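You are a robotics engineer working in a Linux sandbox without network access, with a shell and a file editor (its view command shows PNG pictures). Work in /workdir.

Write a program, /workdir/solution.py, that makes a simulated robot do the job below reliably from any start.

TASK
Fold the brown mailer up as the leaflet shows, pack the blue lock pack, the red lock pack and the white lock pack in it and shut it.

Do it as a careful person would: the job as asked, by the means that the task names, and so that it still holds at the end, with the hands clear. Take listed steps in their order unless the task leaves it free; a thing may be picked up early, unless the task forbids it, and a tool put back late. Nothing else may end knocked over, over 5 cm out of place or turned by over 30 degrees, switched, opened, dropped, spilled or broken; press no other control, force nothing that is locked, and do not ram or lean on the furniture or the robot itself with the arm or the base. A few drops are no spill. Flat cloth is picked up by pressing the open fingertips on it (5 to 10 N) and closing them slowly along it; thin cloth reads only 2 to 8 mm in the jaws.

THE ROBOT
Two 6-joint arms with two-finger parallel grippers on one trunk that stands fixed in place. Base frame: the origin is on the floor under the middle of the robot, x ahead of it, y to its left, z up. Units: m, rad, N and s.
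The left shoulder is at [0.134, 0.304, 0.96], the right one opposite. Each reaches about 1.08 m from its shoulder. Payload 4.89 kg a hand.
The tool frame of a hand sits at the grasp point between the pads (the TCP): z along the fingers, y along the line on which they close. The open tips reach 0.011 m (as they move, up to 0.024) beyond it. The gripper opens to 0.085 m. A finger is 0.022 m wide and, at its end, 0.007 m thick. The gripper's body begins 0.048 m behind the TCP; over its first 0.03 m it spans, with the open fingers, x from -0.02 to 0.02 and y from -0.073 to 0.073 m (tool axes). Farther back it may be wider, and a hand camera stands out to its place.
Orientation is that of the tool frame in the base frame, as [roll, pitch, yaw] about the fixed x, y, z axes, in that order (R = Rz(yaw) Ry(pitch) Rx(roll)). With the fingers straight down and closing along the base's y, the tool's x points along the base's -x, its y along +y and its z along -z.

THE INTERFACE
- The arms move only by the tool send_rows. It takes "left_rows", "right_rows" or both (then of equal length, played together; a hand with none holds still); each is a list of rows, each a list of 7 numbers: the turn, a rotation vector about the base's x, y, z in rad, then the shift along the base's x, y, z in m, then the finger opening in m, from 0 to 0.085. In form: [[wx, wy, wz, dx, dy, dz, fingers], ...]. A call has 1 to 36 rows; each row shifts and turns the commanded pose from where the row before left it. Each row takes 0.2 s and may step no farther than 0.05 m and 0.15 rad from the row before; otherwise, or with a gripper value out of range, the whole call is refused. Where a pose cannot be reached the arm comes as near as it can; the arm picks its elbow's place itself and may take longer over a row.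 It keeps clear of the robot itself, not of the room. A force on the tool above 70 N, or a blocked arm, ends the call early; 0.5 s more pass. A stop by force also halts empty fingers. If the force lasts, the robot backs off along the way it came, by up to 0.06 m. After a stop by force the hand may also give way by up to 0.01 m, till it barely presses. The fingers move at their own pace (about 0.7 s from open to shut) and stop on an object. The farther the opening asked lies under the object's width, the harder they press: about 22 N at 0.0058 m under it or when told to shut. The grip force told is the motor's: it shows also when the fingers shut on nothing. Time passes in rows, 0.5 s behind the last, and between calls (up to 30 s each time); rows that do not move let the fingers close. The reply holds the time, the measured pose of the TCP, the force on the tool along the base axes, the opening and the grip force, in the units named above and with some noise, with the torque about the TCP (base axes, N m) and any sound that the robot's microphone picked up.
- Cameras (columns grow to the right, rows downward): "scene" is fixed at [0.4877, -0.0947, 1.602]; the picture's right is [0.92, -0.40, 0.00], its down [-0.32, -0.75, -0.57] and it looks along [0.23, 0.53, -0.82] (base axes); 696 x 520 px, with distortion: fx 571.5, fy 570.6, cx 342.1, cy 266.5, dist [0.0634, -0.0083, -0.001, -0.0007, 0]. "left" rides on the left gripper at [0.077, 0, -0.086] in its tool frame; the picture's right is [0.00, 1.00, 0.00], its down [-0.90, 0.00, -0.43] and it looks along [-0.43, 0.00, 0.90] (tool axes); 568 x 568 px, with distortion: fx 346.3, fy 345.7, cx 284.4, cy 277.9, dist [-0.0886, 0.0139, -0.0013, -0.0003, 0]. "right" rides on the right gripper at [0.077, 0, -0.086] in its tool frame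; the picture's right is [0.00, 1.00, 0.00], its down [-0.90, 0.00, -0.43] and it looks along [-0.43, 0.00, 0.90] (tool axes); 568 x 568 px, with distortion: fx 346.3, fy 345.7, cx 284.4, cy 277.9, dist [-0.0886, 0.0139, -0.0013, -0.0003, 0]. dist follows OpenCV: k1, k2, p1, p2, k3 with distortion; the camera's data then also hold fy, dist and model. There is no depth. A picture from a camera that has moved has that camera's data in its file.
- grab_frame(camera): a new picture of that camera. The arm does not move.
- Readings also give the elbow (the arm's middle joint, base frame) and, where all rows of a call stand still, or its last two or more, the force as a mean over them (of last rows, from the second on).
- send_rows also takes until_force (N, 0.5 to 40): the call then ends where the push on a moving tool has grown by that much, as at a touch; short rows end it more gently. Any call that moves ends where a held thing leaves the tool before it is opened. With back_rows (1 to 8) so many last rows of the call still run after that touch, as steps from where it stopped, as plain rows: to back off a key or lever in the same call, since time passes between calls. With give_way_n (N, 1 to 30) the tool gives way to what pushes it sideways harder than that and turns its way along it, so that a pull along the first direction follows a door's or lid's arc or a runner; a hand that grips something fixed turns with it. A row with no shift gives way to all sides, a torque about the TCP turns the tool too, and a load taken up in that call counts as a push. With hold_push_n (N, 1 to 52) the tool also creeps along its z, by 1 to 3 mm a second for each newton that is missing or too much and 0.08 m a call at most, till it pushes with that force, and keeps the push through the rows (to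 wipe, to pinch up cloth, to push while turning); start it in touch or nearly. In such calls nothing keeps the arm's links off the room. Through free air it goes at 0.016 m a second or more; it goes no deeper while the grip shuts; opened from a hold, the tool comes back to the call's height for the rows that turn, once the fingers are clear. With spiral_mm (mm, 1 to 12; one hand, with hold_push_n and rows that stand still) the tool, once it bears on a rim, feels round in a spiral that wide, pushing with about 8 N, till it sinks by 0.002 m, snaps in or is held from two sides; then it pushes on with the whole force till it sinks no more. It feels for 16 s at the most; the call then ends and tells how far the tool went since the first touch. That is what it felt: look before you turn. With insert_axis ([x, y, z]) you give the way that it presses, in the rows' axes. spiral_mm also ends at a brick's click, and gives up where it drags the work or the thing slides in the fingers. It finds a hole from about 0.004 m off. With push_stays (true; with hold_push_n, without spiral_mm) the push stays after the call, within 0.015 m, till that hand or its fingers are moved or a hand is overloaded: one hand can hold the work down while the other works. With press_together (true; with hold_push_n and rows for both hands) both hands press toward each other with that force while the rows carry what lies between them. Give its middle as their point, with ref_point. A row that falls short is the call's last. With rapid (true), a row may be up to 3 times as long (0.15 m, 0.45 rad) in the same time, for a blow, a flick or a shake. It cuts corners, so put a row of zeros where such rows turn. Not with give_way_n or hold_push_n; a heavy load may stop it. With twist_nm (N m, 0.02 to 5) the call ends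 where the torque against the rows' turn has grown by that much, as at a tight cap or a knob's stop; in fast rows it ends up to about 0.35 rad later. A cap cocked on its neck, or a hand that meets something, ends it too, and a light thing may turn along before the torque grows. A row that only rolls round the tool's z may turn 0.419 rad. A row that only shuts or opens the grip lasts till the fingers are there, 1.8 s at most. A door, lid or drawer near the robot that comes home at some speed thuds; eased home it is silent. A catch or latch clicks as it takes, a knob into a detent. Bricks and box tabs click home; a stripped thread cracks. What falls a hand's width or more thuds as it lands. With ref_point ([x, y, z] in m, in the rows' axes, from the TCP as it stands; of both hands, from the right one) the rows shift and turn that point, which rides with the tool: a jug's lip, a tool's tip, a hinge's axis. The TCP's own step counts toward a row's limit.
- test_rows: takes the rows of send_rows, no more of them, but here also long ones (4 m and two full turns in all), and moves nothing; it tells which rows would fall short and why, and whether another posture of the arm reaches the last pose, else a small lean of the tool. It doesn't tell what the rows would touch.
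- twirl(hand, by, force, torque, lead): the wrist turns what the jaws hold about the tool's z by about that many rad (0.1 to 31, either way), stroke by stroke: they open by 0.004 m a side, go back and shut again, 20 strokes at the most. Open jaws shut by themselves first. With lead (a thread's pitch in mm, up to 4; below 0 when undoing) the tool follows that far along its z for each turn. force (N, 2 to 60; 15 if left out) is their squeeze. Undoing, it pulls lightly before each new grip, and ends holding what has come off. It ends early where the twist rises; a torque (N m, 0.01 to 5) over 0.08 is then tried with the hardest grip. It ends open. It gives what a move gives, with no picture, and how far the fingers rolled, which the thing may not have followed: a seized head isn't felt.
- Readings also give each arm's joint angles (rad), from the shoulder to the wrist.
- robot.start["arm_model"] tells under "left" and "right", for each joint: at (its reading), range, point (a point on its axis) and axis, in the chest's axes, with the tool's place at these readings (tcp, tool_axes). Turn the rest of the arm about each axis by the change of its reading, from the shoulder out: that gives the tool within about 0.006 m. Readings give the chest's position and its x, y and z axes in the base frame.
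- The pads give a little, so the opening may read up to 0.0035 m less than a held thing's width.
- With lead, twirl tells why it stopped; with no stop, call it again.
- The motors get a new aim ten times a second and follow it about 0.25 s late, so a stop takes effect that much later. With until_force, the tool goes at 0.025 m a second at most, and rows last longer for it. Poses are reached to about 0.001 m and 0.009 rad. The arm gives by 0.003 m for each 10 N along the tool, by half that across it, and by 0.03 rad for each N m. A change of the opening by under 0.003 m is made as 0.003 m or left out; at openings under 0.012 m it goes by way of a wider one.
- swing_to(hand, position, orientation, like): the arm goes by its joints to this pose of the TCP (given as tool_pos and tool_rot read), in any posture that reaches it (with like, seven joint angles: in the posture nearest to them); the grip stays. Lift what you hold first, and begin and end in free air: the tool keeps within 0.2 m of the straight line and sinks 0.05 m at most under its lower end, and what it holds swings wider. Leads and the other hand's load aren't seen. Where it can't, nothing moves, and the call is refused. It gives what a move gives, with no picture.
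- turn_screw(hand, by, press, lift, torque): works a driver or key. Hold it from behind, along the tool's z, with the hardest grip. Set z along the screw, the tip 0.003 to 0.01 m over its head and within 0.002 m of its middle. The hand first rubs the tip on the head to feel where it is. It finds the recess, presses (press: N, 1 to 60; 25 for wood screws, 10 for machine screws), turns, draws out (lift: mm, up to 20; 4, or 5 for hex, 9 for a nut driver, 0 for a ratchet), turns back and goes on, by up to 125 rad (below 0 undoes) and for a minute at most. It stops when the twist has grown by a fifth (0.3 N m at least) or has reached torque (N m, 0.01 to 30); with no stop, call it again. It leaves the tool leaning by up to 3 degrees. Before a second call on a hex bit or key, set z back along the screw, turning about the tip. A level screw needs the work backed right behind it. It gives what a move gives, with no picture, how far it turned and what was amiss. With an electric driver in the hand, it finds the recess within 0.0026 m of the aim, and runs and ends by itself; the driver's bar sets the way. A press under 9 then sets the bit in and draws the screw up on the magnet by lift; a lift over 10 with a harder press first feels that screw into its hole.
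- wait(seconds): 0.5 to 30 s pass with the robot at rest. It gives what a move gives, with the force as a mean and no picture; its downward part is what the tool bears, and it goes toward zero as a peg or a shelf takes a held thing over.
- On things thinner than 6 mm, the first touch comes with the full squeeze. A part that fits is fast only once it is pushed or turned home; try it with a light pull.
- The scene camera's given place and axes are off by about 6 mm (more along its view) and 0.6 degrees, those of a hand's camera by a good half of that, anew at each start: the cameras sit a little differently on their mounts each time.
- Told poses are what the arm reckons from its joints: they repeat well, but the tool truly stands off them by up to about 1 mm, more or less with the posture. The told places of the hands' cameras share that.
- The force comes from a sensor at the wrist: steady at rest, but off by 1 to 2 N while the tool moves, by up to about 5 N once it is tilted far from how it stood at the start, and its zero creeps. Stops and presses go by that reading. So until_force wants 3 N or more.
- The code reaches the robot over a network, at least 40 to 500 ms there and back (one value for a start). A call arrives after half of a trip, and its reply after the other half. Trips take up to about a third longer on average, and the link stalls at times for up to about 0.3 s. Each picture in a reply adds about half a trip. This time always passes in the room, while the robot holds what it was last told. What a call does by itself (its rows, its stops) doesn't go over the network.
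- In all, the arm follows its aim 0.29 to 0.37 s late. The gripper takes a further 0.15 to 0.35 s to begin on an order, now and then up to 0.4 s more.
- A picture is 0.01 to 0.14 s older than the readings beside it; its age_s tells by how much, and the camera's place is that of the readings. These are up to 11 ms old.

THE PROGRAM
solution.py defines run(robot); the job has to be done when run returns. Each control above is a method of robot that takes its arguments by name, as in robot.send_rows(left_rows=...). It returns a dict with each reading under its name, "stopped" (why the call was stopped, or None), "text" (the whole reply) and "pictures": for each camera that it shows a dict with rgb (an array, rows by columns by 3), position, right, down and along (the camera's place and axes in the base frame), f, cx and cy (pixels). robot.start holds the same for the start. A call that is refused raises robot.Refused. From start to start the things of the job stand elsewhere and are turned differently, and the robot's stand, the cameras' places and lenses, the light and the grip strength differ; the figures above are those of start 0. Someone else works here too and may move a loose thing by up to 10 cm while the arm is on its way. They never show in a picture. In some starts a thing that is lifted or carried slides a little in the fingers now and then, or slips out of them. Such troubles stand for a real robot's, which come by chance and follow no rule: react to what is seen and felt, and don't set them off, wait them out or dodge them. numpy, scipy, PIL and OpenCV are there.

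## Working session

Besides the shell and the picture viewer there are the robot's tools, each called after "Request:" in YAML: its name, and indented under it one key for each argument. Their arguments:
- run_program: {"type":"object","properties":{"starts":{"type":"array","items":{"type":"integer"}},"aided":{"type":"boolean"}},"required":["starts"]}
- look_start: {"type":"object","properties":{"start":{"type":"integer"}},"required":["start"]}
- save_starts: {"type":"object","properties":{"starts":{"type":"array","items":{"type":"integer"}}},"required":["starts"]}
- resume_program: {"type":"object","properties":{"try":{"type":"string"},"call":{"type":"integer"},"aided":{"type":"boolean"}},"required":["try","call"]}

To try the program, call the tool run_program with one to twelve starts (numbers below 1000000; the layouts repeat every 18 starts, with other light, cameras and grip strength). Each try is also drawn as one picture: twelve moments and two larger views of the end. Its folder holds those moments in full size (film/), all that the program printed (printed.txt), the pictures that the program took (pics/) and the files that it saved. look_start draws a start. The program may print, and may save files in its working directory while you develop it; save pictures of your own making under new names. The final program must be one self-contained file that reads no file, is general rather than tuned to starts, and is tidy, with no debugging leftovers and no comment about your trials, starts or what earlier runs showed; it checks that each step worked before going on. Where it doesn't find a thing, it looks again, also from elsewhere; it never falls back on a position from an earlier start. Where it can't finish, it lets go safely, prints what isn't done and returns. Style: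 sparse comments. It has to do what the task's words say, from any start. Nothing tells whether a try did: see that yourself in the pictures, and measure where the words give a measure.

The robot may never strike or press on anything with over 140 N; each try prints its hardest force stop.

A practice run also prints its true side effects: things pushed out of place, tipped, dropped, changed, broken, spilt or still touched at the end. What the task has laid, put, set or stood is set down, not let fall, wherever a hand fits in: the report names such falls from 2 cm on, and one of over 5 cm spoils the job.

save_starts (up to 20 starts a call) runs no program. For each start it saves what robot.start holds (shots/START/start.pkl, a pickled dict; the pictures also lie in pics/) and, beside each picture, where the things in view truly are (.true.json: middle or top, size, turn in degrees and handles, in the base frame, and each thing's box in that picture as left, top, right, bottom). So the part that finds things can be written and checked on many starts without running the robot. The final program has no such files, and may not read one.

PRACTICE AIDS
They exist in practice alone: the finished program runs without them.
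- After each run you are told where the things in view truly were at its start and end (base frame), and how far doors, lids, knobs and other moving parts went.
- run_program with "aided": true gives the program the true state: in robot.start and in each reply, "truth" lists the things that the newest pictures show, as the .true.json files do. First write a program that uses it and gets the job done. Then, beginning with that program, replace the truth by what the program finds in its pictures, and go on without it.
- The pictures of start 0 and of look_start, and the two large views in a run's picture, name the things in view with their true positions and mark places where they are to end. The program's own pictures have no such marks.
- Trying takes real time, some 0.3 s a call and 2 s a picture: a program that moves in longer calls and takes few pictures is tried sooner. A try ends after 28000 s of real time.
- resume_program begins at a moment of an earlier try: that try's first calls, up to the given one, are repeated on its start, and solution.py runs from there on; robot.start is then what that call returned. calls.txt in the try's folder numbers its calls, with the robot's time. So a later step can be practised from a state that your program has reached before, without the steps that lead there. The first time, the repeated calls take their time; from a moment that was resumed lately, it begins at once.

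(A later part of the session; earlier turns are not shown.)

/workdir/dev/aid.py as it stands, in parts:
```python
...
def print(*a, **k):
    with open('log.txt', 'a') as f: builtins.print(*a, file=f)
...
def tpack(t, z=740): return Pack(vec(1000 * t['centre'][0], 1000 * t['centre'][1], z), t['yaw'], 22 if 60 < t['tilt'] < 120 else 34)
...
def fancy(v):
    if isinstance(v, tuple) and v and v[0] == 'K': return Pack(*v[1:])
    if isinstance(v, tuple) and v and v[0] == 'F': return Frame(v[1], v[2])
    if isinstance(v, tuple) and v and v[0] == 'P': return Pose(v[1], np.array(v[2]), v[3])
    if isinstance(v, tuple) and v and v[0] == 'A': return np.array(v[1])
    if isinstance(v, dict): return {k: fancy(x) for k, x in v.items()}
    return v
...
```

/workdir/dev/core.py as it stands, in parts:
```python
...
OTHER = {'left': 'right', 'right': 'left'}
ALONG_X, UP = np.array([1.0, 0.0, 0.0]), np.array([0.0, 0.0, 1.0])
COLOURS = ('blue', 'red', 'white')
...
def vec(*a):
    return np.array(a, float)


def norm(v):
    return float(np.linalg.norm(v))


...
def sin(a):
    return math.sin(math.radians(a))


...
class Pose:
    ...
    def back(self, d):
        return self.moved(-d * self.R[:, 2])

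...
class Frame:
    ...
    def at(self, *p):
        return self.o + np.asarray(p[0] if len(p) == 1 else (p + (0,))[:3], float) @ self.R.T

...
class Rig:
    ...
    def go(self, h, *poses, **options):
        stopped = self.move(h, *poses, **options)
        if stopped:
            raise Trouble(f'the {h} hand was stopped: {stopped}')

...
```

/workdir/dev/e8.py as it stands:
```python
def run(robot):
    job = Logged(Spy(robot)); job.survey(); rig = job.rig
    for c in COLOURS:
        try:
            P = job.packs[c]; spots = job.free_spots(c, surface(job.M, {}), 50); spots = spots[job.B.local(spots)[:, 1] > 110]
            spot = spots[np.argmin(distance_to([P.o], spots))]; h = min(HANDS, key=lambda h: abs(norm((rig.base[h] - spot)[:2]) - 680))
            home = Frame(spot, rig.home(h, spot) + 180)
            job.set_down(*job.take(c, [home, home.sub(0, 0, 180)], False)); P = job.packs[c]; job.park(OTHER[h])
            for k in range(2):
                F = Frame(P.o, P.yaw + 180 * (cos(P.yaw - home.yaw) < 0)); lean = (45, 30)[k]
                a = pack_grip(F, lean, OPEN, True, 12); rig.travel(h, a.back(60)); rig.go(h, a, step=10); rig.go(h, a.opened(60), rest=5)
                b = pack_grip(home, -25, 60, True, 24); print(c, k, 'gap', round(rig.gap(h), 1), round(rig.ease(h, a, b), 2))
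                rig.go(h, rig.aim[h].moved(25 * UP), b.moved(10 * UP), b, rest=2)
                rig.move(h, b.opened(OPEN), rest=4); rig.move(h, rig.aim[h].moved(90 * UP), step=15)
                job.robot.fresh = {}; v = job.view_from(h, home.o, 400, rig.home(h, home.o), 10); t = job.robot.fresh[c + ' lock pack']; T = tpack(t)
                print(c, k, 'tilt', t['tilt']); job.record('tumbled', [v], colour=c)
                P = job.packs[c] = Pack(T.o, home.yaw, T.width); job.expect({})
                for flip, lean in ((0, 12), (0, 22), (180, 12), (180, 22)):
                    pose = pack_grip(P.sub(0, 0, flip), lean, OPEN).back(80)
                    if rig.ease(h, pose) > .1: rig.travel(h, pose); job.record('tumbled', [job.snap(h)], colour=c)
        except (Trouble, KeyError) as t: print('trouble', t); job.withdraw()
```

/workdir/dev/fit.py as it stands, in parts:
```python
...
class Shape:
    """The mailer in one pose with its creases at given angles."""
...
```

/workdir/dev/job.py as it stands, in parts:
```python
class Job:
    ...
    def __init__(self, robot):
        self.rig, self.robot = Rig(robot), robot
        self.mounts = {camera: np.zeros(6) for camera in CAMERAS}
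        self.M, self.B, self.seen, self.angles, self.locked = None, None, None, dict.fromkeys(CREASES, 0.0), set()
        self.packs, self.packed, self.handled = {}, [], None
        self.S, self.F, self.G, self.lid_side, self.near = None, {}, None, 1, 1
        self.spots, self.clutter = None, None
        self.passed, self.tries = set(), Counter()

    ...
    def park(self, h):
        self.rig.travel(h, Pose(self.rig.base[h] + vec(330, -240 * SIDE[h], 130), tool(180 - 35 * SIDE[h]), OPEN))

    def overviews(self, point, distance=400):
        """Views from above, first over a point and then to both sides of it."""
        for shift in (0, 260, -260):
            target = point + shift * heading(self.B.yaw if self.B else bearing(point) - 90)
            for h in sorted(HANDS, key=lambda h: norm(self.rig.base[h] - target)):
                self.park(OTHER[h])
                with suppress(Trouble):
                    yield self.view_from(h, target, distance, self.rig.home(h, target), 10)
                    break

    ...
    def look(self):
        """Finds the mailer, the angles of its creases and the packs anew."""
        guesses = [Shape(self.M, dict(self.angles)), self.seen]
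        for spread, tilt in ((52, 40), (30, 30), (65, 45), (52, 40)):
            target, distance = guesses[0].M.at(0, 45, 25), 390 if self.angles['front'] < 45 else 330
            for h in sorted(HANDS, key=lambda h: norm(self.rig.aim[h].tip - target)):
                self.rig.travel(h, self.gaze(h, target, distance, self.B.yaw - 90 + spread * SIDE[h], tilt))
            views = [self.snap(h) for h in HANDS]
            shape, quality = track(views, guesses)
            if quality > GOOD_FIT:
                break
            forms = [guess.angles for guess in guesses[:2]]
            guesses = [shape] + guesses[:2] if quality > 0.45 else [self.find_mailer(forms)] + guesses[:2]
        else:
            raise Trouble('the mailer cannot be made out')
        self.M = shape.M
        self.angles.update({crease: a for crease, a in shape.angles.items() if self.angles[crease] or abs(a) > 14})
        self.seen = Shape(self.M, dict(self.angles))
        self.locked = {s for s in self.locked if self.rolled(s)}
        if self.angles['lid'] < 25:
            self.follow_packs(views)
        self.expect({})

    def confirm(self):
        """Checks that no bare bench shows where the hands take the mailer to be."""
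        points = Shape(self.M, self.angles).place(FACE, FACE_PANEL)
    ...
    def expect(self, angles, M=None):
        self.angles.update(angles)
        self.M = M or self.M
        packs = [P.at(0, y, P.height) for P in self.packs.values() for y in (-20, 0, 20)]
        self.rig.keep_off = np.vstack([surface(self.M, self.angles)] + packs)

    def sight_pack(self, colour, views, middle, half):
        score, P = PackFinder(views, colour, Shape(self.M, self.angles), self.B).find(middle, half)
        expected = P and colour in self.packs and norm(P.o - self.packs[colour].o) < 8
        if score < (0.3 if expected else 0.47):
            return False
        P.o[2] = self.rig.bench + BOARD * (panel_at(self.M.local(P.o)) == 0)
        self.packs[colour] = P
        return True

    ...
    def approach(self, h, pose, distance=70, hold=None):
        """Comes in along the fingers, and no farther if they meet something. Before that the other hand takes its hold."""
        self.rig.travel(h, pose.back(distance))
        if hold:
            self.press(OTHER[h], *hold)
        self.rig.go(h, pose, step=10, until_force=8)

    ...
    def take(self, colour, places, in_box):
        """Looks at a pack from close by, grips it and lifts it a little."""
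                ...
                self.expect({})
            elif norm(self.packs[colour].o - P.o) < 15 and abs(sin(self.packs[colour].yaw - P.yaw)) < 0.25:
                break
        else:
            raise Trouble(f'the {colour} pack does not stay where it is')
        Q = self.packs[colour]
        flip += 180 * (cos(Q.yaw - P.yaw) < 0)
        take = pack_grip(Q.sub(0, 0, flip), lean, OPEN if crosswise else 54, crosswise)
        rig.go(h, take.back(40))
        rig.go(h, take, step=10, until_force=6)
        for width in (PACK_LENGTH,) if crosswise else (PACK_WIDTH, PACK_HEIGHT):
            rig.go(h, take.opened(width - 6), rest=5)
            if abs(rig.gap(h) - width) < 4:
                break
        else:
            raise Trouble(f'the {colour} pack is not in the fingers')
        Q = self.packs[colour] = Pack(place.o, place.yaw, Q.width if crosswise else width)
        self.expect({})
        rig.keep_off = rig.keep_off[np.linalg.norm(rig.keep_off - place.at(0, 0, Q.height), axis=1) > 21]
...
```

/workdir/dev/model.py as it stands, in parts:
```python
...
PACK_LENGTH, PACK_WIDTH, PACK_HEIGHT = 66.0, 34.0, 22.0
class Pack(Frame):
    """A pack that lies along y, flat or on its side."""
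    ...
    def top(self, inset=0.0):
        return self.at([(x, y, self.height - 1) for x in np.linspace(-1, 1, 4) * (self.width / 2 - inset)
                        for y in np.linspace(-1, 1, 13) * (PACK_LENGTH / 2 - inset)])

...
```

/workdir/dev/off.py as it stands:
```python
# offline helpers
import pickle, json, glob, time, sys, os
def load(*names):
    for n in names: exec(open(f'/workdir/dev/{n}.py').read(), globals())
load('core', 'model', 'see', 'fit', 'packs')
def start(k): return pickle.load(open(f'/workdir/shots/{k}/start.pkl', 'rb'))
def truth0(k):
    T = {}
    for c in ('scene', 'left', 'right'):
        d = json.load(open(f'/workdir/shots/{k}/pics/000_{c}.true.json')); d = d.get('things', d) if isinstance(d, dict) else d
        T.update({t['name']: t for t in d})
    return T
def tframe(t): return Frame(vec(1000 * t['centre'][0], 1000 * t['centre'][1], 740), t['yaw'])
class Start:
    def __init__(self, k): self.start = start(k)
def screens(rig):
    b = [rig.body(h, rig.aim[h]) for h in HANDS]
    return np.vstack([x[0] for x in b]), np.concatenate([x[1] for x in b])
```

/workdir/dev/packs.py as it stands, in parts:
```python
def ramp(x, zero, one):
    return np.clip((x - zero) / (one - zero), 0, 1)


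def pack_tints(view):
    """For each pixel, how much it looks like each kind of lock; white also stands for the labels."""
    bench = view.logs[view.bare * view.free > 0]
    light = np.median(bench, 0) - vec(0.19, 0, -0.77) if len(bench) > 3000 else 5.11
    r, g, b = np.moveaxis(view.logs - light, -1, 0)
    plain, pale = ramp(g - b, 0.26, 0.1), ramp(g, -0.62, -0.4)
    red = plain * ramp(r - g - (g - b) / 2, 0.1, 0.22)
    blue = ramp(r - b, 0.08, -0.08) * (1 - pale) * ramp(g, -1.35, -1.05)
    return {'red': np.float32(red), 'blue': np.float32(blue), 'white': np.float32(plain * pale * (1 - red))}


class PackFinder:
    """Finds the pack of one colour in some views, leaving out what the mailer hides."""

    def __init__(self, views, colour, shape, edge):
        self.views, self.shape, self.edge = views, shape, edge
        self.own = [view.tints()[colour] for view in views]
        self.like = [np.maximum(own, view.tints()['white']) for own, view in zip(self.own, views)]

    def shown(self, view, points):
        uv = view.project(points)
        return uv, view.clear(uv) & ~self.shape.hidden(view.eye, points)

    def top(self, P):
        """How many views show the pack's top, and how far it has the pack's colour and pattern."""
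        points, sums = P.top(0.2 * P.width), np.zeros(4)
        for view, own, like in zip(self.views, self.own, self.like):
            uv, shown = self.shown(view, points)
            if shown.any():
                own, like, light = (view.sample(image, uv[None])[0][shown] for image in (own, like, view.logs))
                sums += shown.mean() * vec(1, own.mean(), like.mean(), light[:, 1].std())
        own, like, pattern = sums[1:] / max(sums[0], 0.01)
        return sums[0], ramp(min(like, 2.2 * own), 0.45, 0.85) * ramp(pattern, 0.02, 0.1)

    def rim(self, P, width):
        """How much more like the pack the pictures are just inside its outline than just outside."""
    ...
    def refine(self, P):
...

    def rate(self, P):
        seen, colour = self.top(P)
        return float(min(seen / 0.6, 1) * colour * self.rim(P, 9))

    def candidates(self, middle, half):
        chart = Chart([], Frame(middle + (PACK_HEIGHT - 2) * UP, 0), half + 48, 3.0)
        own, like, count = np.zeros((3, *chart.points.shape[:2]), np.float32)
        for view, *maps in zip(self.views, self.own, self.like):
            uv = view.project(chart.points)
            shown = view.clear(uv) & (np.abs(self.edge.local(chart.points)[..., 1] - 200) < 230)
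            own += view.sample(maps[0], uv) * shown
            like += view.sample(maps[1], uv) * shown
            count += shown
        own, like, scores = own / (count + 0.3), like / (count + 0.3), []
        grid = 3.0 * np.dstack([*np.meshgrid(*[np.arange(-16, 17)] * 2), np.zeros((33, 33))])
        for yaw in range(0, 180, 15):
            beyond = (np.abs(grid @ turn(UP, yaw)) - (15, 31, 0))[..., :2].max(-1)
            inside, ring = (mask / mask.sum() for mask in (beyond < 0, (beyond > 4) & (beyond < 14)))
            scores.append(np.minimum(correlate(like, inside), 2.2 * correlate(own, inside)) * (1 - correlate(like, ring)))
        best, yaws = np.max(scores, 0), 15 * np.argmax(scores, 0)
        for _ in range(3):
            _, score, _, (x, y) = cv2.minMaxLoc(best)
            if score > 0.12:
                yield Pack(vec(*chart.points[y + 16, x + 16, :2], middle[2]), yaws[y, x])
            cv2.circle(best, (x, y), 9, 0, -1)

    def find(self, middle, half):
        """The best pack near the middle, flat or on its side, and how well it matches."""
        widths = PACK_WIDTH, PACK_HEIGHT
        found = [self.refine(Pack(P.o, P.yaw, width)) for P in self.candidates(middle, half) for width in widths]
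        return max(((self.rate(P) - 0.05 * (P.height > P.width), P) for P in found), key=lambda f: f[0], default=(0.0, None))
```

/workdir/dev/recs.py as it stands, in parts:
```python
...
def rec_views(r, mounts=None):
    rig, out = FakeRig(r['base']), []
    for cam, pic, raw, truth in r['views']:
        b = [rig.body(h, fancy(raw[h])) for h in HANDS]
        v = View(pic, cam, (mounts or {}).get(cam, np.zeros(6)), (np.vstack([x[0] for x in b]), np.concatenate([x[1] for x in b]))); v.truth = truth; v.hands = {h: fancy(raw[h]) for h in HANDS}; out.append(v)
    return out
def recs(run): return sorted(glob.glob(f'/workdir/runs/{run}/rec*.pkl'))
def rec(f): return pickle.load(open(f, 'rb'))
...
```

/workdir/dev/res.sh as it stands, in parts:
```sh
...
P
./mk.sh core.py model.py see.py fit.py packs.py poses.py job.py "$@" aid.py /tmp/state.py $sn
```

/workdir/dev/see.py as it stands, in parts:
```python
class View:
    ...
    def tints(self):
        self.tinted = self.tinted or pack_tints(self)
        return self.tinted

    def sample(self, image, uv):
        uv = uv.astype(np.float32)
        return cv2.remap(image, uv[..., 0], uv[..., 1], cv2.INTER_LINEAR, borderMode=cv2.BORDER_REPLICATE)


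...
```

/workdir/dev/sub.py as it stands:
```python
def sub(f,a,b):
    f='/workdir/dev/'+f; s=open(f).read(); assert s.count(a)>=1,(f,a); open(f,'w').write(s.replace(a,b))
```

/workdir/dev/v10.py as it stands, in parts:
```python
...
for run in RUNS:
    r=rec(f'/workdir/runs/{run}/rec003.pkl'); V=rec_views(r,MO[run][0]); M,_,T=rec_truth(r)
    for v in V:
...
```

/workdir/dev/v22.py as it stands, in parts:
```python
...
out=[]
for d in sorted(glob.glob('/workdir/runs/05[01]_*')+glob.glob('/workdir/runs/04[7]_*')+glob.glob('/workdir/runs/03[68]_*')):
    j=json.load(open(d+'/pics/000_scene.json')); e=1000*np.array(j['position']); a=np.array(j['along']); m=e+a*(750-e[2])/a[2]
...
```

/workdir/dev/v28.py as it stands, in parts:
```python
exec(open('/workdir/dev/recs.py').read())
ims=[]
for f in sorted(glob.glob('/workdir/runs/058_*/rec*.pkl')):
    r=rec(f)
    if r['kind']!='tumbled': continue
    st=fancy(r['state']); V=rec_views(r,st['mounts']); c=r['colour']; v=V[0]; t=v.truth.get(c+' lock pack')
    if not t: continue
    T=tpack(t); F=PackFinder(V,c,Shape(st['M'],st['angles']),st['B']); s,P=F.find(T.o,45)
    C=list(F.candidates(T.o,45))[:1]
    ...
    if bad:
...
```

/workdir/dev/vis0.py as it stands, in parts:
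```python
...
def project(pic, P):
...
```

View /workdir/dev/m0.png

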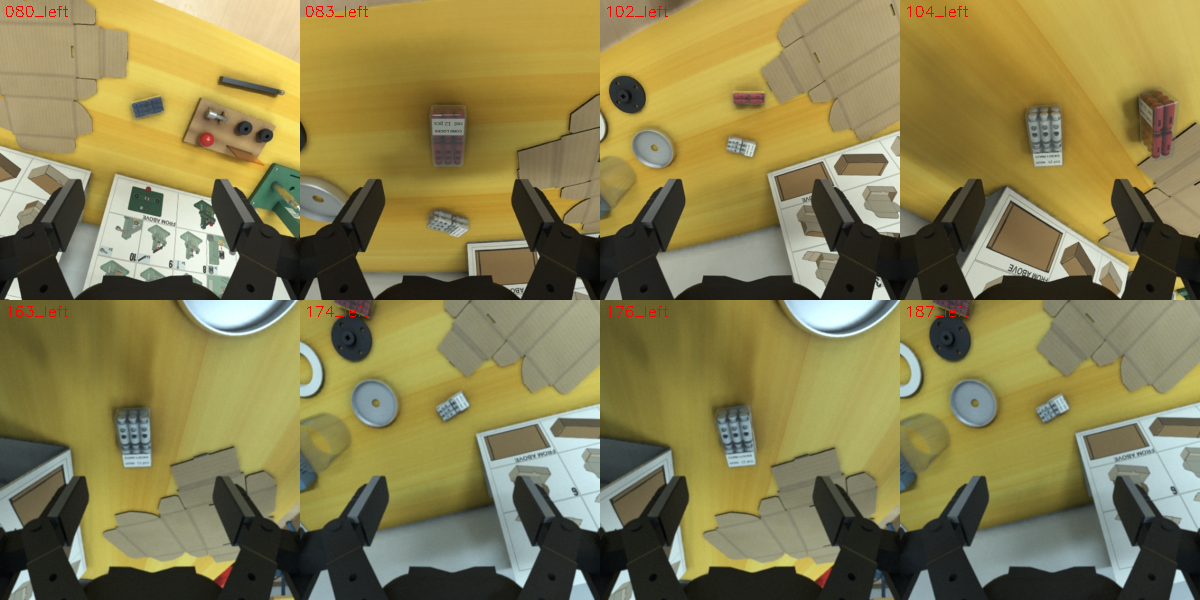

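```bash
cd /workdir/dev && export OMP_NUM_THREADS=1 OPENBLAS_NUM_THREADS=1; sed -i "s#runs/058_\*#runs/059_*#" v28.py; python3 v28.py -a | sed 's/[(),]//g'; cat > v29.py <<'E'
exec(open('/workdir/dev/recs.py').read())
ims=[]
for f in recs('058_start116'):
    r=rec(f)
    if r['kind']!='pack' or r['colour']!='red': continue
    st=fancy(r['state']); V=rec_views(r,st['mounts']); c='red'; v=V[0]; F=PackFinder(V,c,Shape(st['M'],st['angles']),st['B']); o=st['packs'][c].o
    d=[(w,np.round(Q.o[:2]).tolist(),round(Q.yaw),round(float(F.top(Q)[1]),2),round(float(F.rim(Q,9)),2)) for P0 in list(F.candidates(o,45))[:1] for w in (34,22) for Q in [F.refine(Pack(P0.o,P0.yaw,w))]]
    print(f[-7:-4],np.round(o),d); k=v.tints()
    ims.append(cv2.resize(np.vstack([v.picture['rgb'][100:420,120:440,::-1],(255*np.dstack([k['blue'],k['white'],k['red']])).astype(np.uint8)[100:420,120:440]]),None,fx=.8,fy=.8))
cv2.imwrite('m1.png',np.hstack(ims[:2]+ims[-1:]))
E
python3 v29.py
```

```text
start113 004 b 90 401 0.57 [34 8.9 0.26 0.48 0.38 22 0.4 0.75 0.83 0.65] 
start113 005 b 90 203 0.73 [34 8.9 0.55 0.47 0.42 22 0.9 1.0 0.77 0.65] 
start113 006 b 90 201 0.71 [34 14.0 0.56 0.48 0.44 22 1.8 1.0 0.75 0.61] 
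start113 007 b 90 203 0.78 [34 9.0 0.71 0.5 0.42 22 0.9 1.0 0.83 0.69] 
start113 008 b 90 201 0.75 [34 12.8 0.61 0.49 0.41 22 0.9 1.0 0.8 0.63] 
start117 004 b 90 399 0.59 [34 2.9 0.55 0.45 0.26 22 1.8 0.71 0.85 0.66] 
start117 005 b 90 204 0.76 [34 10.3 0.65 0.48 0.42 22 1.4 1.0 0.81 0.7] 
start117 006 b 90 202 0.69 [34 14.1 0.64 0.48 0.43 22 2.4 1.0 0.73 0.62] 
start117 007 b 90 204 0.77 [34 8.0 0.72 0.48 0.43 22 1.8 1.0 0.82 0.67] 
start117 008 b 90 201 0.73 [34 10.9 0.74 0.5 0.41 22 1.2 1.0 0.78 0.62] 
start117 009 b 180 404 0.44 [34 1.2 0.39 0.79 0.54 22 4.6 0.81 0.61 0.34] BAD
start117 010 b 180 203 0.79 [34 1.0 1.0 0.79 0.63 22 7.0 0.92 0.48 0.35] 
start117 011 b 180 202 0.74 [34 2.0 1.0 0.73 0.56 22 9.7 0.89 0.52 0.31] 
start117 012 b 180 202 0.84 [34 1.2 1.0 0.84 0.67 22 8.9 1.0 0.56 0.26] 
start117 013 b 180 202 0.81 [34 1.2 1.0 0.8 0.62 22 11.6 1.0 0.57 0.29] 
start117 014 r 90 401 0.77 [34 2.5 0.64 0.47 0.27 22 1.1 0.93 0.88 0.74] 
start117 015 r 90 203 0.54 [34 9.7 0.49 0.43 0.39 22 3.0 0.83 0.72 0.66] 
start117 016 r 90 201 0.65 [34 12.4 0.51 0.4 0.26 22 3.9 1.0 0.7 0.61] 
start117 017 r 90 203 0.68 [34 8.0 0.61 0.42 0.39 22 2.0 1.0 0.73 0.71] 
start117 018 r 90 202 0.58 [34 33.2 0.91 0.25 0.15 22 29.2 1.0 0.39 0.33] BAD
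start117 019 w 90 399 0.82 [34 3.7 0.67 0.52 0.42 22 1.4 1.0 0.87 0.72] 
start117 020 w 90 203 0.77 [34 9.8 0.71 0.48 0.4 22 0.5 1.0 0.82 0.73] 
start117 021 w 90 202 0.72 [34 12.9 0.73 0.47 0.4 22 0.7 1.0 0.77 0.7] 
start117 022 w 90 203 0.69 [34 6.7 0.68 0.48 0.29 22 2.5 1.0 0.73 0.74] 
start117 023 w 90 202 0.71 [34 10.6 0.74 0.48 0.29 22 3.1 1.0 0.75 0.72] 
start117 024 w 180 402 0.87 [34 1.1 1.0 0.86 0.75 22 3.0 1.0 0.53 0.28] 
start117 025 w 180 204 0.77 [34 1.4 1.0 0.77 0.7 22 11.4 0.94 0.46 0.36] 
start117 026 w 180 201 0.75 [34 1.7 1.0 0.75 0.66 22 16.8 1.0 0.47 0.37] 
start117 027 w 180 204 0.76 [34 2.8 0.96 0.78 0.69 22 13.1 0.9 0.5 0.3] 
start117 028 w 180 202 0.77 [34 2.7 1.0 0.76 0.65 22 19.3 1.0 0.5 0.32] 
start122 004 w 90 401 0.79 [34 2.1 0.61 0.49 0.29 22 1.0 1.0 0.84 0.74] 
start122 005 w 90 203 0.72 [34 7.2 0.66 0.48 0.29 22 3.5 1.0 0.77 0.68] 
start122 006 w 90 202 0.62 [34 12.9 0.54 0.46 0.38 22 0.0 0.96 0.7 0.58] 
start122 007 w 90 203 0.72 [34 8.4 0.71 0.42 0.24 22 2.5 1.0 0.77 0.69] 
start122 008 w 90 201 0.67 [34 14.4 0.66 0.4 0.34 22 2.5 1.0 0.72 0.67] 
start122 009 w 180 400 0.82 [34 1.8 1.0 0.82 0.75 22 9.5 1.0 0.5 0.48] 
start122 010 w 180 203 0.77 [34 1.6 1.0 0.77 0.58 22 5.7 0.83 0.47 0.26] 
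start122 011 w 180 201 0.45 [34 3.5 0.79 0.57 0.44 22 8.9 0.27 0.48 0.35] BAD
start122 012 w 180 204 0.84 [34 4.1 1.0 0.84 0.72 22 14.1 1.0 0.53 0.47] 
start122 013 w 180 201 0.8 [34 2.0 1.0 0.8 0.69 22 17.5 1.0 0.56 0.32] 
016 [679.  85. 740.] [(34, [633.0, 51.0], 32, 0.34, 0.31), (22, [640.0, 45.0], 29, 0.23, 0.43)]
017 [617.  50. 740.] [(34, [614.0, 52.0], 138, 0.13, 0.59), (22, [614.0, 55.0], 139, 0.19, 0.26)]
018 [617.  50. 740.] [(34, [614.0, 52.0], 138, 0.13, 0.59), (22, [614.0, 55.0], 139, 0.19, 0.26)]
019 [617.  50. 740.] [(34, [614.0, 52.0], 138, 0.13, 0.59), (22, [614.0, 55.0], 139, 0.19, 0.26)]
020 [612.  49. 740.] [(34, [615.0, 53.0], 140, 0.18, 0.52), (22, [601.0, 60.0], 137, 0.5, 0.44)]
021 [612.  49. 740.] [(34, [615.0, 53.0], 140, 0.18, 0.52), (22, [601.0, 60.0], 137, 0.5, 0.44)]
022 [612.  49. 740.] [(34, [615.0, 53.0], 140, 0.18, 0.52), (22, [601.0, 60.0], 137, 0.5, 0.44)]
023 [614.  53. 740.] [(34, [616.0, 54.0], 140, 0.27, 0.53), (22, [607.0, 67.0], 140, 0.31, 0.49)]
024 [614.  53. 740.] [(34, [616.0, 54.0], 140, 0.27, 0.53), (22, [607.0, 67.0], 140, 0.31, 0.49)]
025 [614.  53. 740.] [(34, [616.0, 54.0], 140, 0.27, 0.53), (22, [607.0, 67.0], 140, 0.31, 0.49)]
```

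View /workdir/dev/m1.png

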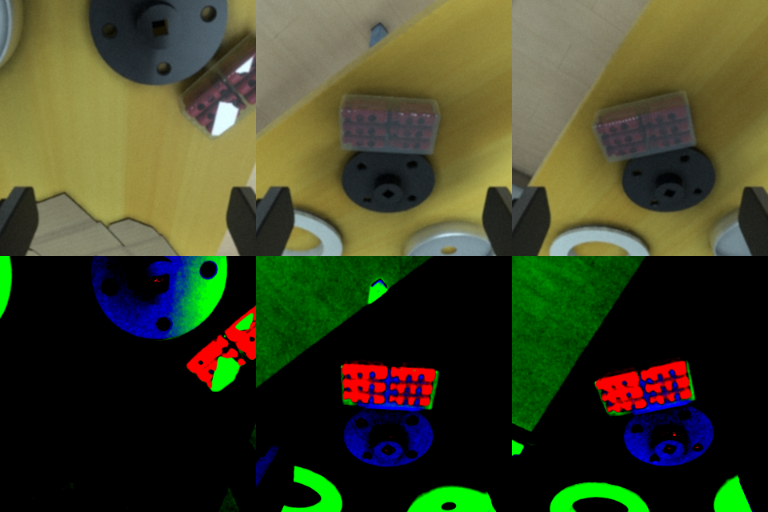

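```bash
cd /workdir/dev && export OMP_NUM_THREADS=1 OPENBLAS_NUM_THREADS=1; cp packs.py bak7/packs_old.py; cat > v30.py <<'E'
# finder regression: true scores, false scores, pose errors. arg: file with PackFinder
exec(open('/workdir/dev/recs.py').read()); exec(open(sys.argv[1]).read())
rows=[]
def test(tag,V,st,c,T,mid,half):
    F=PackFinder(V,c,Shape(st['M'],st['angles']),st['B']); C=list(F.candidates(mid,half)); true=(0,0,0,0); false=(0,None)
    for P0 in C:
        F.candidates=lambda *a:[P0]; s,P=F.find(mid,half); d=norm((P.o-T.o)[:2])
        if d<25: true=max(true,(s,d,P.width!=T.width,abs(math.degrees(math.asin(sin(P.yaw-T.yaw))))*(T.width>30)))
        elif s>false[0]: false=(s,round(d))
    rows.append((tag,c,F.top(T)[0],true,false))
for run in sorted(glob.glob('/workdir/runs/05[01]_*')):
    if not os.path.exists(run+'/rec003.pkl'): continue
    r=rec(run+'/rec003.pkl')
    if r['kind']!='packs': continue
    st=fancy(r['state']); r['views']=[r['views'][i] for i in (3,8,9)]; V=rec_views(r,st['mounts'])
    for c in COLOURS:
        if c+' lock pack' in r['truth']:
            for i,v in enumerate(V): test(('far',run[18:],i),[v],st,c,tpack(r['truth'][c+' lock pack']),st['B'].at(0,200),480)
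    r=rec(recs(run[14:])[-2])
    if r['kind']=='follow' and r['label'].startswith('pack'):
        st=fancy(r['state']); r['views']=r['views'][:2]; V=rec_views(r,st['mounts'])
        for c in COLOURS:
            if c+' lock pack' in r['truth']: test(('tray',run[18:],0),V,st,c,tpack(r['truth'][c+' lock pack'],743),st['M'].at(0,4,3),60)
for f in sorted(glob.glob('/workdir/runs/05[89]_*/rec*.pkl')):
    r=rec(f)
    if r['kind'] not in('tumbled','pack') or '058' in f and r['kind']=='tumbled' and int(f[-7:-4])%3: continue
    st=fancy(r['state']); V=rec_views(r,st['mounts'])[:1]; c=r['colour']; t=V[0].truth.get(c+' lock pack')
    T=tpack(t) if t else Pack(vec(614,52,740),139) if f[14:-4] in ('058_start116/rec017','058_start116/rec020','058_start116/rec023') else None
    if T: test(('tumb',f[14:-4],t and t['tilt']),V,st,c,T,T.o,150)
pickle.dump(rows,open(sys.argv[2],'wb'))
E
cat > v31.py <<'E'
import pickle,sys,numpy as np
for f in sys.argv[1:]:
    R=pickle.load(open(f,'rb')); print(f)
    for kind in ('far','tray','tumb'):
        for c in ('blue','red','white'):
            S=[r for r in R if r[0][0]==kind and r[1]==c]; T=np.array([r[3] for r in S if r[2]>.8],float); Fa=sorted([r[4] for r in S],key=lambda x:-x[0])
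            print(' ',kind,c,len(T),'low',np.round(np.sort(T[:,0])[:5],2),'err',np.round([T[:,1].mean(),T[:,1].max(),T[:,3].max()],1),'wrongw',int(T[:,2].sum()),'false',[(round(a,2),b) for a,b in Fa[:3]])
E
python3 - <<'E'
from sub import sub
sub('packs.py', "        self.like = [np.maximum(own, view.tints()['white']) for own, view in zip(self.own, views)]\n",
"        self.like = [cv2.morphologyEx(np.minimum(own + view.tints()['white'], 1), cv2.MORPH_CLOSE, np.ones((7, 7)))\n                     for own, view in zip(self.own, views)]\n")
sub('packs.py', "ramp(pattern, 0.02, 0.1)", "ramp(pattern, 0.02, 0.07)")
sub('packs.py', '''        widths = PACK_WIDTH, PACK_HEIGHT
        found = [self.refine(Pack(P.o, P.yaw, width)) for P in self.candidates(middle, half) for width in widths]
        return max(((self.rate(P) - 0.05 * (P.height > P.width), P) for P in found), key=lambda f: f[0], default=(0.0, None))
''', '''        best = 0.0, None
        for P in self.candidates(middle, half):
            flat, on_side = (self.refine(Pack(P.o, P.yaw, width)) for width in (PACK_WIDTH, PACK_HEIGHT))
            score = max(self.rate(flat), self.rate(on_side) - 0.05)
            if score > best[0]:
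                best = score, flat if self.rim(flat, 9) > self.rim(on_side, 9) - 0.05 else on_side
        return best
''')
E
(time python3 v30.py bak7/packs_old.py /tmp/a.pkl) 2>&1 | grep -v "^$\|user\|sys" & python3 v30.py packs.py /tmp/b.pkl; wait; python3 v31.py /tmp/a.pkl /tmp/b.pkl
```

```text
real	1m9.920s
/tmp/a.pkl
  far blue 51 low [0.65 0.67 0.69 0.7  0.71] err [ 2.3 21.7 14. ] wrongw 1 false [(0.36, 126), (0.36, 30), (0.34, 316)]
  far red 45 low [0.67 0.72 0.76 0.77 0.78] err [2.  4.8 5. ] wrongw 0 false [(0.37, 26), (0.06, 25), (0.04, 32)]
  far white 44 low [0.75 0.75 0.76 0.76 0.77] err [3.4 8.9 5. ] wrongw 0 false [(0.57, 323), (0.57, 213), (0.56, 443)]
  tray blue 18 low [0.85 0.85 0.87 0.87 0.88] err [0.9 2.1 2. ] wrongw 0 false [(0.41, 27), (0.36, 31), (0.36, 29)]
  tray red 18 low [0.67 0.73 0.75 0.75 0.75] err [1.2 2.5 3. ] wrongw 0 false [(0.32, 27), (0.3, 31), (0.27, 26)]
  tray white 18 low [0.76 0.77 0.77 0.77 0.78] err [1.5 4.8 2. ] wrongw 0 false [(0.57, 73), (0.55, 70), (0.51, 70)]
  tumb blue 24 low [0.44 0.57 0.59 0.69 0.71] err [ 1.4  4.6 14. ] wrongw 1 false [(0.18, 208), (0.17, 203), (0.08, 30)]
  tumb red 13 low [0.14 0.18 0.19 0.54 0.58] err [ 3.9 14.3  2. ] wrongw 1 false [(0.34, 29), (0.21, 29), (0.15, 30)]
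  tumb white 26 low [0.45 0.6  0.62 0.65 0.67] err [2.1 7.2 4. ] wrongw 0 false [(0.73, 132), (0.62, 147), (0.62, 147)]Traceback (most recent call last):
  File "/workdir/dev/v30.py", line 18, in <module>
    for i,v in enumerate(V): test(('far',run[18:],i),[v],st,c,tpack(r['truth'][c+' lock pack']),st['B'].at(0,200),480)
                             ~~~~^^^^^^^^^^^^^^^^^^^^^^^^^^^^^^^^^^^^^^^^^^^^^^^^^^^^^^^^^^^^^^^^^^^^^^^^^^^^^^^^^^^^^
  File "/workdir/dev/v30.py", line 7, in test
    F.candidates=lambda *a:[P0]; s,P=F.find(mid,half); d=norm((P.o-T.o)[:2])
                                                               ^^^
AttributeError: 'NoneType' object has no attribute 'o'
Traceback (most recent call last):
  File "/workdir/dev/v31.py", line 3, in <module>
    R=pickle.load(open(f,'rb')); print(f)
                  ~~~~^^^^^^^^
FileNotFoundError: [Errno 2] No such file or directory: '/tmp/b.pkl'
```

```bash
cd /workdir/dev && export OMP_NUM_THREADS=1 OPENBLAS_NUM_THREADS=1; python3 - <<'E'
from sub import sub
sub('v30.py', "s,P=F.find(mid,half); d=norm((P.o-T.o)[:2])\n", "s,P=F.find(mid,half)\n        if P is None: continue\n        d=norm((P.o-T.o)[:2])\n        if d>25 and s>.42 and len(V)==1:\n            u=np.clip(V[0].project(P.o+20*UP).astype(int),60,508); im=V[0].picture['rgb'][u[1]-60:u[1]+60,u[0]-60:u[0]+60,::-1].copy(); cv2.putText(im,f'{c[0]} {s:.2f}',(2,12),0,.45,(0,0,255)); ims.append((s,im))\n")
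sub('v30.py', "rows=[]\n", "rows=[]; ims=[]\n")
open('v30.py','a').write("ims=[i for _,i in sorted(ims,key=lambda x:-x[0])]; print(len(ims)); ims=(ims+[ims[0]*0]*24)[:24]; cv2.imwrite('m0.png',np.vstack([np.hstack(ims[i:i+8]) for i in (0,8,16)]))\n")
E
python3 v30.py packs.py /tmp/b.pkl; python3 v31.py /tmp/b.pkl
```

```text
53
/tmp/b.pkl
  far blue 51 low [0.66 0.7  0.7  0.71 0.73] err [ 1.9  9.7 14. ] wrongw 0 false [(0.56, 888), (0.45, 29), (0.4, 630)]
  far red 45 low [0.68 0.74 0.79 0.8  0.8 ] err [2.1 4.8 5. ] wrongw 0 false [(0.21, 26), (0.16, 29), (0.11, 30)]
  far white 44 low [0.73 0.74 0.75 0.75 0.77] err [ 3.6 16.8  7. ] wrongw 0 false [(0.7, 131), (0.58, 238), (0.57, 316)]
  tray blue 18 low [0.83 0.84 0.84 0.85 0.85] err [0.8 2.1 2. ] wrongw 0 false [(0.49, 33), (0.45, 26), (0.45, 27)]
  tray red 18 low [0.7  0.71 0.72 0.73 0.76] err [1.2 2.5 3. ] wrongw 0 false [(0.39, 31), (0.35, 36), (0.34, 27)]
  tray white 18 low [0.75 0.76 0.81 0.82 0.84] err [2.  5.3 2. ] wrongw 0 false [(0.58, 73), (0.56, 70), (0.55, 78)]
  tumb blue 24 low [0.57 0.71 0.72 0.74 0.76] err [1.3 2.7 1. ] wrongw 0 false [(0.09, 30), (0.08, 189), (0, None)]
  tumb red 13 low [0.35 0.44 0.6  0.63 0.72] err [ 2.5 14.4  2. ] wrongw 0 false [(0.25, 29), (0.08, 36), (0.03, 29)]
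  tumb white 26 low [0.   0.   0.65 0.69 0.7 ] err [ 2.7 18.5  4. ] wrongw 0 false [(0.71, 133), (0.65, 147), (0.65, 146)]
```

View /workdir/dev/m0.png

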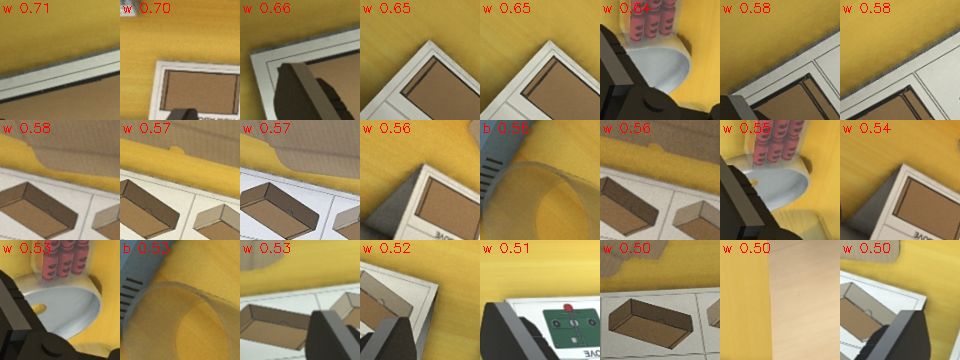

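```bash
cd /workdir/dev && export OMP_NUM_THREADS=1 OPENBLAS_NUM_THREADS=1; python3 - <<'E'
from sub import sub
sub('packs.py', "        self.like = [cv2.morphologyEx(np.minimum(own + view.tints()['white'], 1), cv2.MORPH_CLOSE, np.ones((7, 7)))\n                     for own, view in zip(self.own, views)]\n",
"        self.like = [np.minimum(own + view.tints()['white'] * (colour != 'white'), 1) for own, view in zip(self.own, views)]\n")
sub('packs.py', '''    return {'red': np.float32(red), 'blue': np.float32(blue), 'white': np.float32(plain * pale * (1 - red))}
''', '''    filled = cv2.morphologyEx(np.float32(red), cv2.MORPH_CLOSE, np.ones((11, 11)))
    return {'red': filled, 'blue': np.float32(blue), 'white': np.float32(plain * pale * (1 - red))}
''')
sub('packs.py', '''    """Finds the pack of one colour in some views, leaving out what the mailer hides."""

    def __init__(self, views, colour, shape, edge):
        self.views, self.shape, self.edge = views, shape, edge
''', '''    """Finds the pack of one colour in some views, leaving out what the mailer hides and where other things stand."""

    def __init__(self, views, colour, shape, edge, clutter):
        self.views, self.shape, self.edge, self.clutter = views, shape, edge, clutter
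''')
sub('packs.py', '''        best, yaws = np.max(scores, 0), 15 * np.argmax(scores, 0)
''', '''        best, yaws = np.max(scores, 0), 15 * np.argmax(scores, 0)
        for x, y, _ in (self.clutter - chart.points[16, 16]) / chart.cell:
            cv2.circle(best, (round(x), round(y)), 2, 0, -1)
''')
sub('job.py', "Shape(self.M, self.angles), self.B).find(middle, half)", "Shape(self.M, self.angles), self.B, self.clutter).find(middle, half)")
sub('job.py', "        self.spots, self.clutter = None, None\n", "        self.spots, self.clutter = None, np.zeros((0, 3))\n")
sub('job.py', '''                self.expect({})
            elif norm(self.packs[colour].o - P.o) < 15 and abs(sin(self.packs[colour].yaw - P.yaw)) < 0.25:
                break
''', '''                self.expect({})
            if norm(self.packs[colour].o - P.o) < 15 and abs(sin(self.packs[colour].yaw - P.yaw)) < 0.25:
                break
''')
sub('job.py', '''        rig.go(h, take.back(40))
        rig.go(h, take, step=10, until_force=6)
''', '''        self.park(OTHER[h])
        self.approach(h, take, 40)
''')
sub('v30.py', "st['B']); C=list", "st['B'],st['clutter']); C=list")
E
python3 v30.py packs.py /tmp/b.pkl; python3 v31.py /tmp/b.pkl; python3 - <<'E'
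import pickle
for r in pickle.load(open('/tmp/b.pkl','rb')):
    if r[2]>.8 and (r[3][0]<.6 or r[3][1]>7 or r[3][3]>8): print(r[0],r[1],[round(float(x),2) for x in r[3]],r[4])
E
```

```text
100
/tmp/b.pkl
  far blue 51 low [0.66 0.67 0.68 0.69 0.72] err [ 2.4 21.7 15. ] wrongw 1 false [(0.53, 886), (0.5, 889), (0.44, 28)]
  far red 45 low [0.68 0.74 0.79 0.8  0.8 ] err [2.  4.4 5. ] wrongw 0 false [(0.22, 26), (0.07, 25), (0.05, 29)]
  far white 44 low [0.75 0.75 0.76 0.76 0.77] err [3.4 8.9 5. ] wrongw 0 false [(0.63, 662), (0.6, 326), (0.58, 322)]
  tray blue 18 low [0.86 0.87 0.88 0.88 0.89] err [0.9 2.1 3. ] wrongw 0 false [(0.45, 26), (0.44, 27), (0.36, 29)]
  tray red 18 low [0.7  0.76 0.76 0.77 0.77] err [1.2 2.5 3. ] wrongw 0 false [(0.35, 27), (0.33, 35), (0.31, 37)]
  tray white 18 low [0.76 0.77 0.77 0.77 0.78] err [1.5 4.8 2. ] wrongw 0 false [(0.57, 73), (0.55, 70), (0.51, 70)]
  tumb blue 24 low [0.56 0.69 0.71 0.73 0.74] err [1.2 2.3 1. ] wrongw 0 false [(0.09, 30), (0, None), (0, None)]
  tumb red 13 low [0.62 0.63 0.63 0.68 0.75] err [ 2.7 16.7  2. ] wrongw 0 false [(0.27, 29), (0.03, 29), (0, None)]
  tumb white 26 low [0.45 0.62 0.62 0.65 0.67] err [2.1 7.2 4. ] wrongw 0 false [(0.73, 132), (0.59, 124), (0.59, 200)]
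('far', 'start59', 0) white [0.76, 8.36, 0.0, 5.0] (0.5060370665757215, 290)
('far', 'start62', 2) blue [0.68, 13.65, 0.0, 2.0] (0.43533954235564143, 28)
('far', 'start66', 2) blue [0.69, 5.95, 0.0, 15.0] (0.09823560499274894, 31)
('far', 'start105', 2) blue [0.66, 21.7, 1.0, 8.0] (0, None)
('far', 'start95', 0) white [0.77, 7.37, 0.0, 4.0] (0.5098165389708814, 292)
('far', 'start97', 0) white [0.75, 8.93, 0.0, 2.0] (0.48684465847647707, 539)
('far', 'start98', 2) blue [0.67, 13.71, 0.0, 2.0] (0.2726399140675735, 32)
('tumb', '058_start113/rec022', 0) white [0.65, 7.21, 0.0, 4.0] (0.7306365237834461, 132)
('tumb', '059_start117/rec009', 180) blue [0.56, 1.6, 0.0, 0.0] (0, None)
('tumb', '059_start117/rec018', 90) red [0.68, 16.67, 0.0, 0.0] (0, None)
('tumb', '059_start122/rec011', 180) white [0.45, 3.49, 0.0, 0.0] (0, None)
```

View /workdir/dev/m0.png

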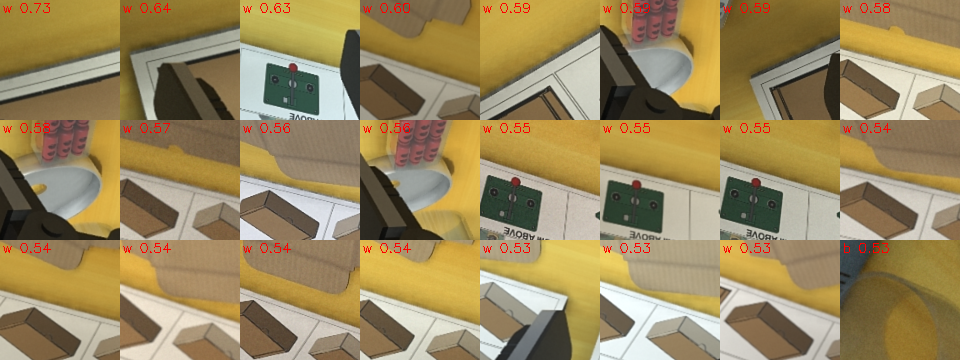

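```bash
cd /workdir/dev && export OMP_NUM_THREADS=1 OPENBLAS_NUM_THREADS=1; python3 - <<'E'
from sub import sub
sub('packs.py', '''leaving out what the mailer hides and where other things stand."""

    def __init__(self, views, colour, shape, edge, clutter):
        self.views, self.shape, self.edge, self.clutter = views, shape, edge, clutter
''', '''leaving out what the mailer hides."""

    def __init__(self, views, colour, shape, edge):
        self.views, self.shape, self.edge = views, shape, edge
''')
sub('packs.py', '''        for x, y, _ in (self.clutter - chart.points[16, 16]) / chart.cell:
            cv2.circle(best, (round(x), round(y)), 2, 0, -1)
''', '')
sub('job.py', "self.B, self.clutter).find(middle, half)", "self.B).find(middle, half)")
sub('job.py', "None, np.zeros((0, 3))\n", "None, None\n")
sub('v30.py', "st['B'],st['clutter']); C=list", "st['B']); C=list")
sub('packs.py', '''    def rate(self, P):
        seen, colour = self.top(P)
        return float(min(seen / 0.6, 1) * colour * self.rim(P, 9))
''', '''    def runs_on(self, P):
        """How far the pack's colour goes on beyond its ends, as a stripe's would."""
        beyond = P.at([[(x, k * y, z) for x in (-6, 0, 6) for y in (44, 51, 58) for k in (-1, 1)] for z in (P.height, 10)])
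        return np.mean([view.sample(own, view.project(beyond)).mean() for view, own in zip(self.views, self.own)])

    def rate(self, P):
        seen, colour = self.top(P)
        return float(min(seen / 0.6, 1) * colour * self.rim(P, 9) * (1 - 0.8 * self.runs_on(P)))
''')
E
python3 v30.py packs.py /tmp/b.pkl; python3 v31.py /tmp/b.pkl
```

```text
16
/tmp/b.pkl
  far blue 51 low [0.65 0.67 0.68 0.69 0.71] err [ 2.4 21.7 15. ] wrongw 1 false [(0.38, 631), (0.37, 641), (0.33, 668)]
  far red 45 low [0.61 0.72 0.78 0.79 0.8 ] err [2.  4.5 5. ] wrongw 0 false [(0.21, 26), (0.05, 25), (0.03, 29)]
  far white 44 low [0.66 0.72 0.75 0.75 0.76] err [3.4 8.9 5. ] wrongw 0 false [(0.48, 312), (0.44, 247), (0.44, 201)]
  tray blue 18 low [0.86 0.87 0.88 0.88 0.89] err [0.9 2.1 3. ] wrongw 0 false [(0.44, 26), (0.43, 27), (0.34, 29)]
  tray red 18 low [0.7  0.76 0.76 0.77 0.77] err [1.2 2.5 3. ] wrongw 0 false [(0.34, 27), (0.33, 35), (0.3, 37)]
  tray white 18 low [0.72 0.74 0.74 0.74 0.75] err [1.5 4.8 2. ] wrongw 0 false [(0.42, 73), (0.4, 70), (0.38, 72)]
  tumb blue 24 low [0.56 0.6  0.61 0.63 0.63] err [1.2 2.3 1. ] wrongw 0 false [(0.13, 208), (0.12, 207), (0.09, 30)]
  tumb red 13 low [0.54 0.58 0.62 0.63 0.63] err [ 2.6 16.7  2. ] wrongw 0 false [(0.26, 29), (0.01, 29), (0, None)]
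  tumb white 26 low [0.45 0.5  0.51 0.55 0.55] err [2.1 7.2 4. ] wrongw 0 false [(0.55, 108), (0.48, 124), (0.47, 88)]
```

View /workdir/dev/m0.png

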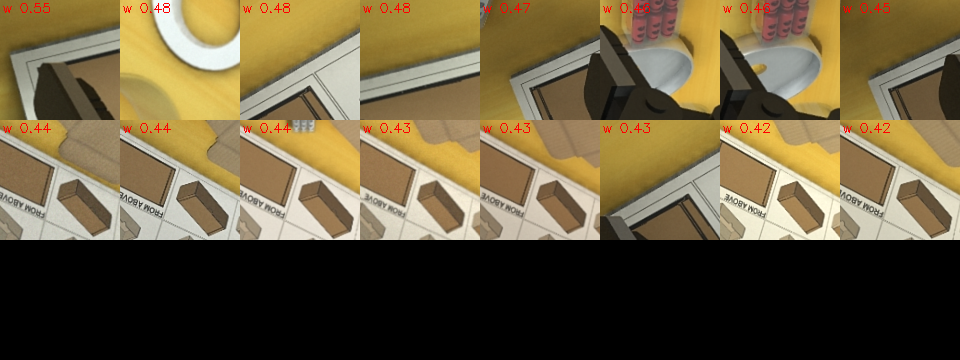

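```bash
cd /workdir/dev && export OMP_NUM_THREADS=1 OPENBLAS_NUM_THREADS=1; python3 - <<'E'
from sub import sub
sub('packs.py', "for y in (44, 51, 58) for k in (-1, 1)] for z in (P.height, 10)])", "for y in (48, 55, 62) for k in (-1, 1)] for z in (P.height, 18)])")
sub('packs.py', "view.project(beyond)).mean() for", "view.project(beyond)).min(0).mean() for")
sub('packs.py', "(1 - 0.8 * self.runs_on(P))", "(1 - self.runs_on(P))")
E
python3 v30.py packs.py /tmp/b.pkl; python3 v31.py /tmp/b.pkl
```

```text
22
/tmp/b.pkl
  far blue 51 low [0.66 0.67 0.68 0.69 0.71] err [ 2.4 21.7 15. ] wrongw 1 false [(0.38, 631), (0.37, 641), (0.36, 126)]
  far red 45 low [0.67 0.74 0.79 0.79 0.8 ] err [2.  4.5 5. ] wrongw 0 false [(0.22, 26), (0.04, 25), (0.04, 29)]
  far white 44 low [0.75 0.75 0.76 0.76 0.77] err [3.4 8.9 5. ] wrongw 0 false [(0.52, 312), (0.44, 247), (0.44, 201)]
  tray blue 18 low [0.86 0.87 0.88 0.88 0.89] err [0.9 2.1 3. ] wrongw 0 false [(0.41, 26), (0.4, 27), (0.36, 29)]
  tray red 18 low [0.7  0.76 0.76 0.77 0.77] err [1.2 2.5 3. ] wrongw 0 false [(0.35, 27), (0.33, 35), (0.31, 37)]
  tray white 18 low [0.71 0.72 0.72 0.72 0.73] err [1.5 4.8 2. ] wrongw 0 false [(0.41, 73), (0.41, 70), (0.39, 72)]
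  tumb blue 24 low [0.56 0.69 0.71 0.73 0.74] err [1.2 2.3 1. ] wrongw 0 false [(0.13, 208), (0.13, 207), (0.09, 30)]
  tumb red 13 low [0.62 0.63 0.63 0.68 0.75] err [ 2.7 16.7  2. ] wrongw 0 false [(0.26, 29), (0.02, 29), (0, None)]
  tumb white 26 low [0.45 0.6  0.62 0.65 0.67] err [2.1 7.2 4. ] wrongw 0 false [(0.71, 132), (0.59, 124), (0.59, 88)]
```

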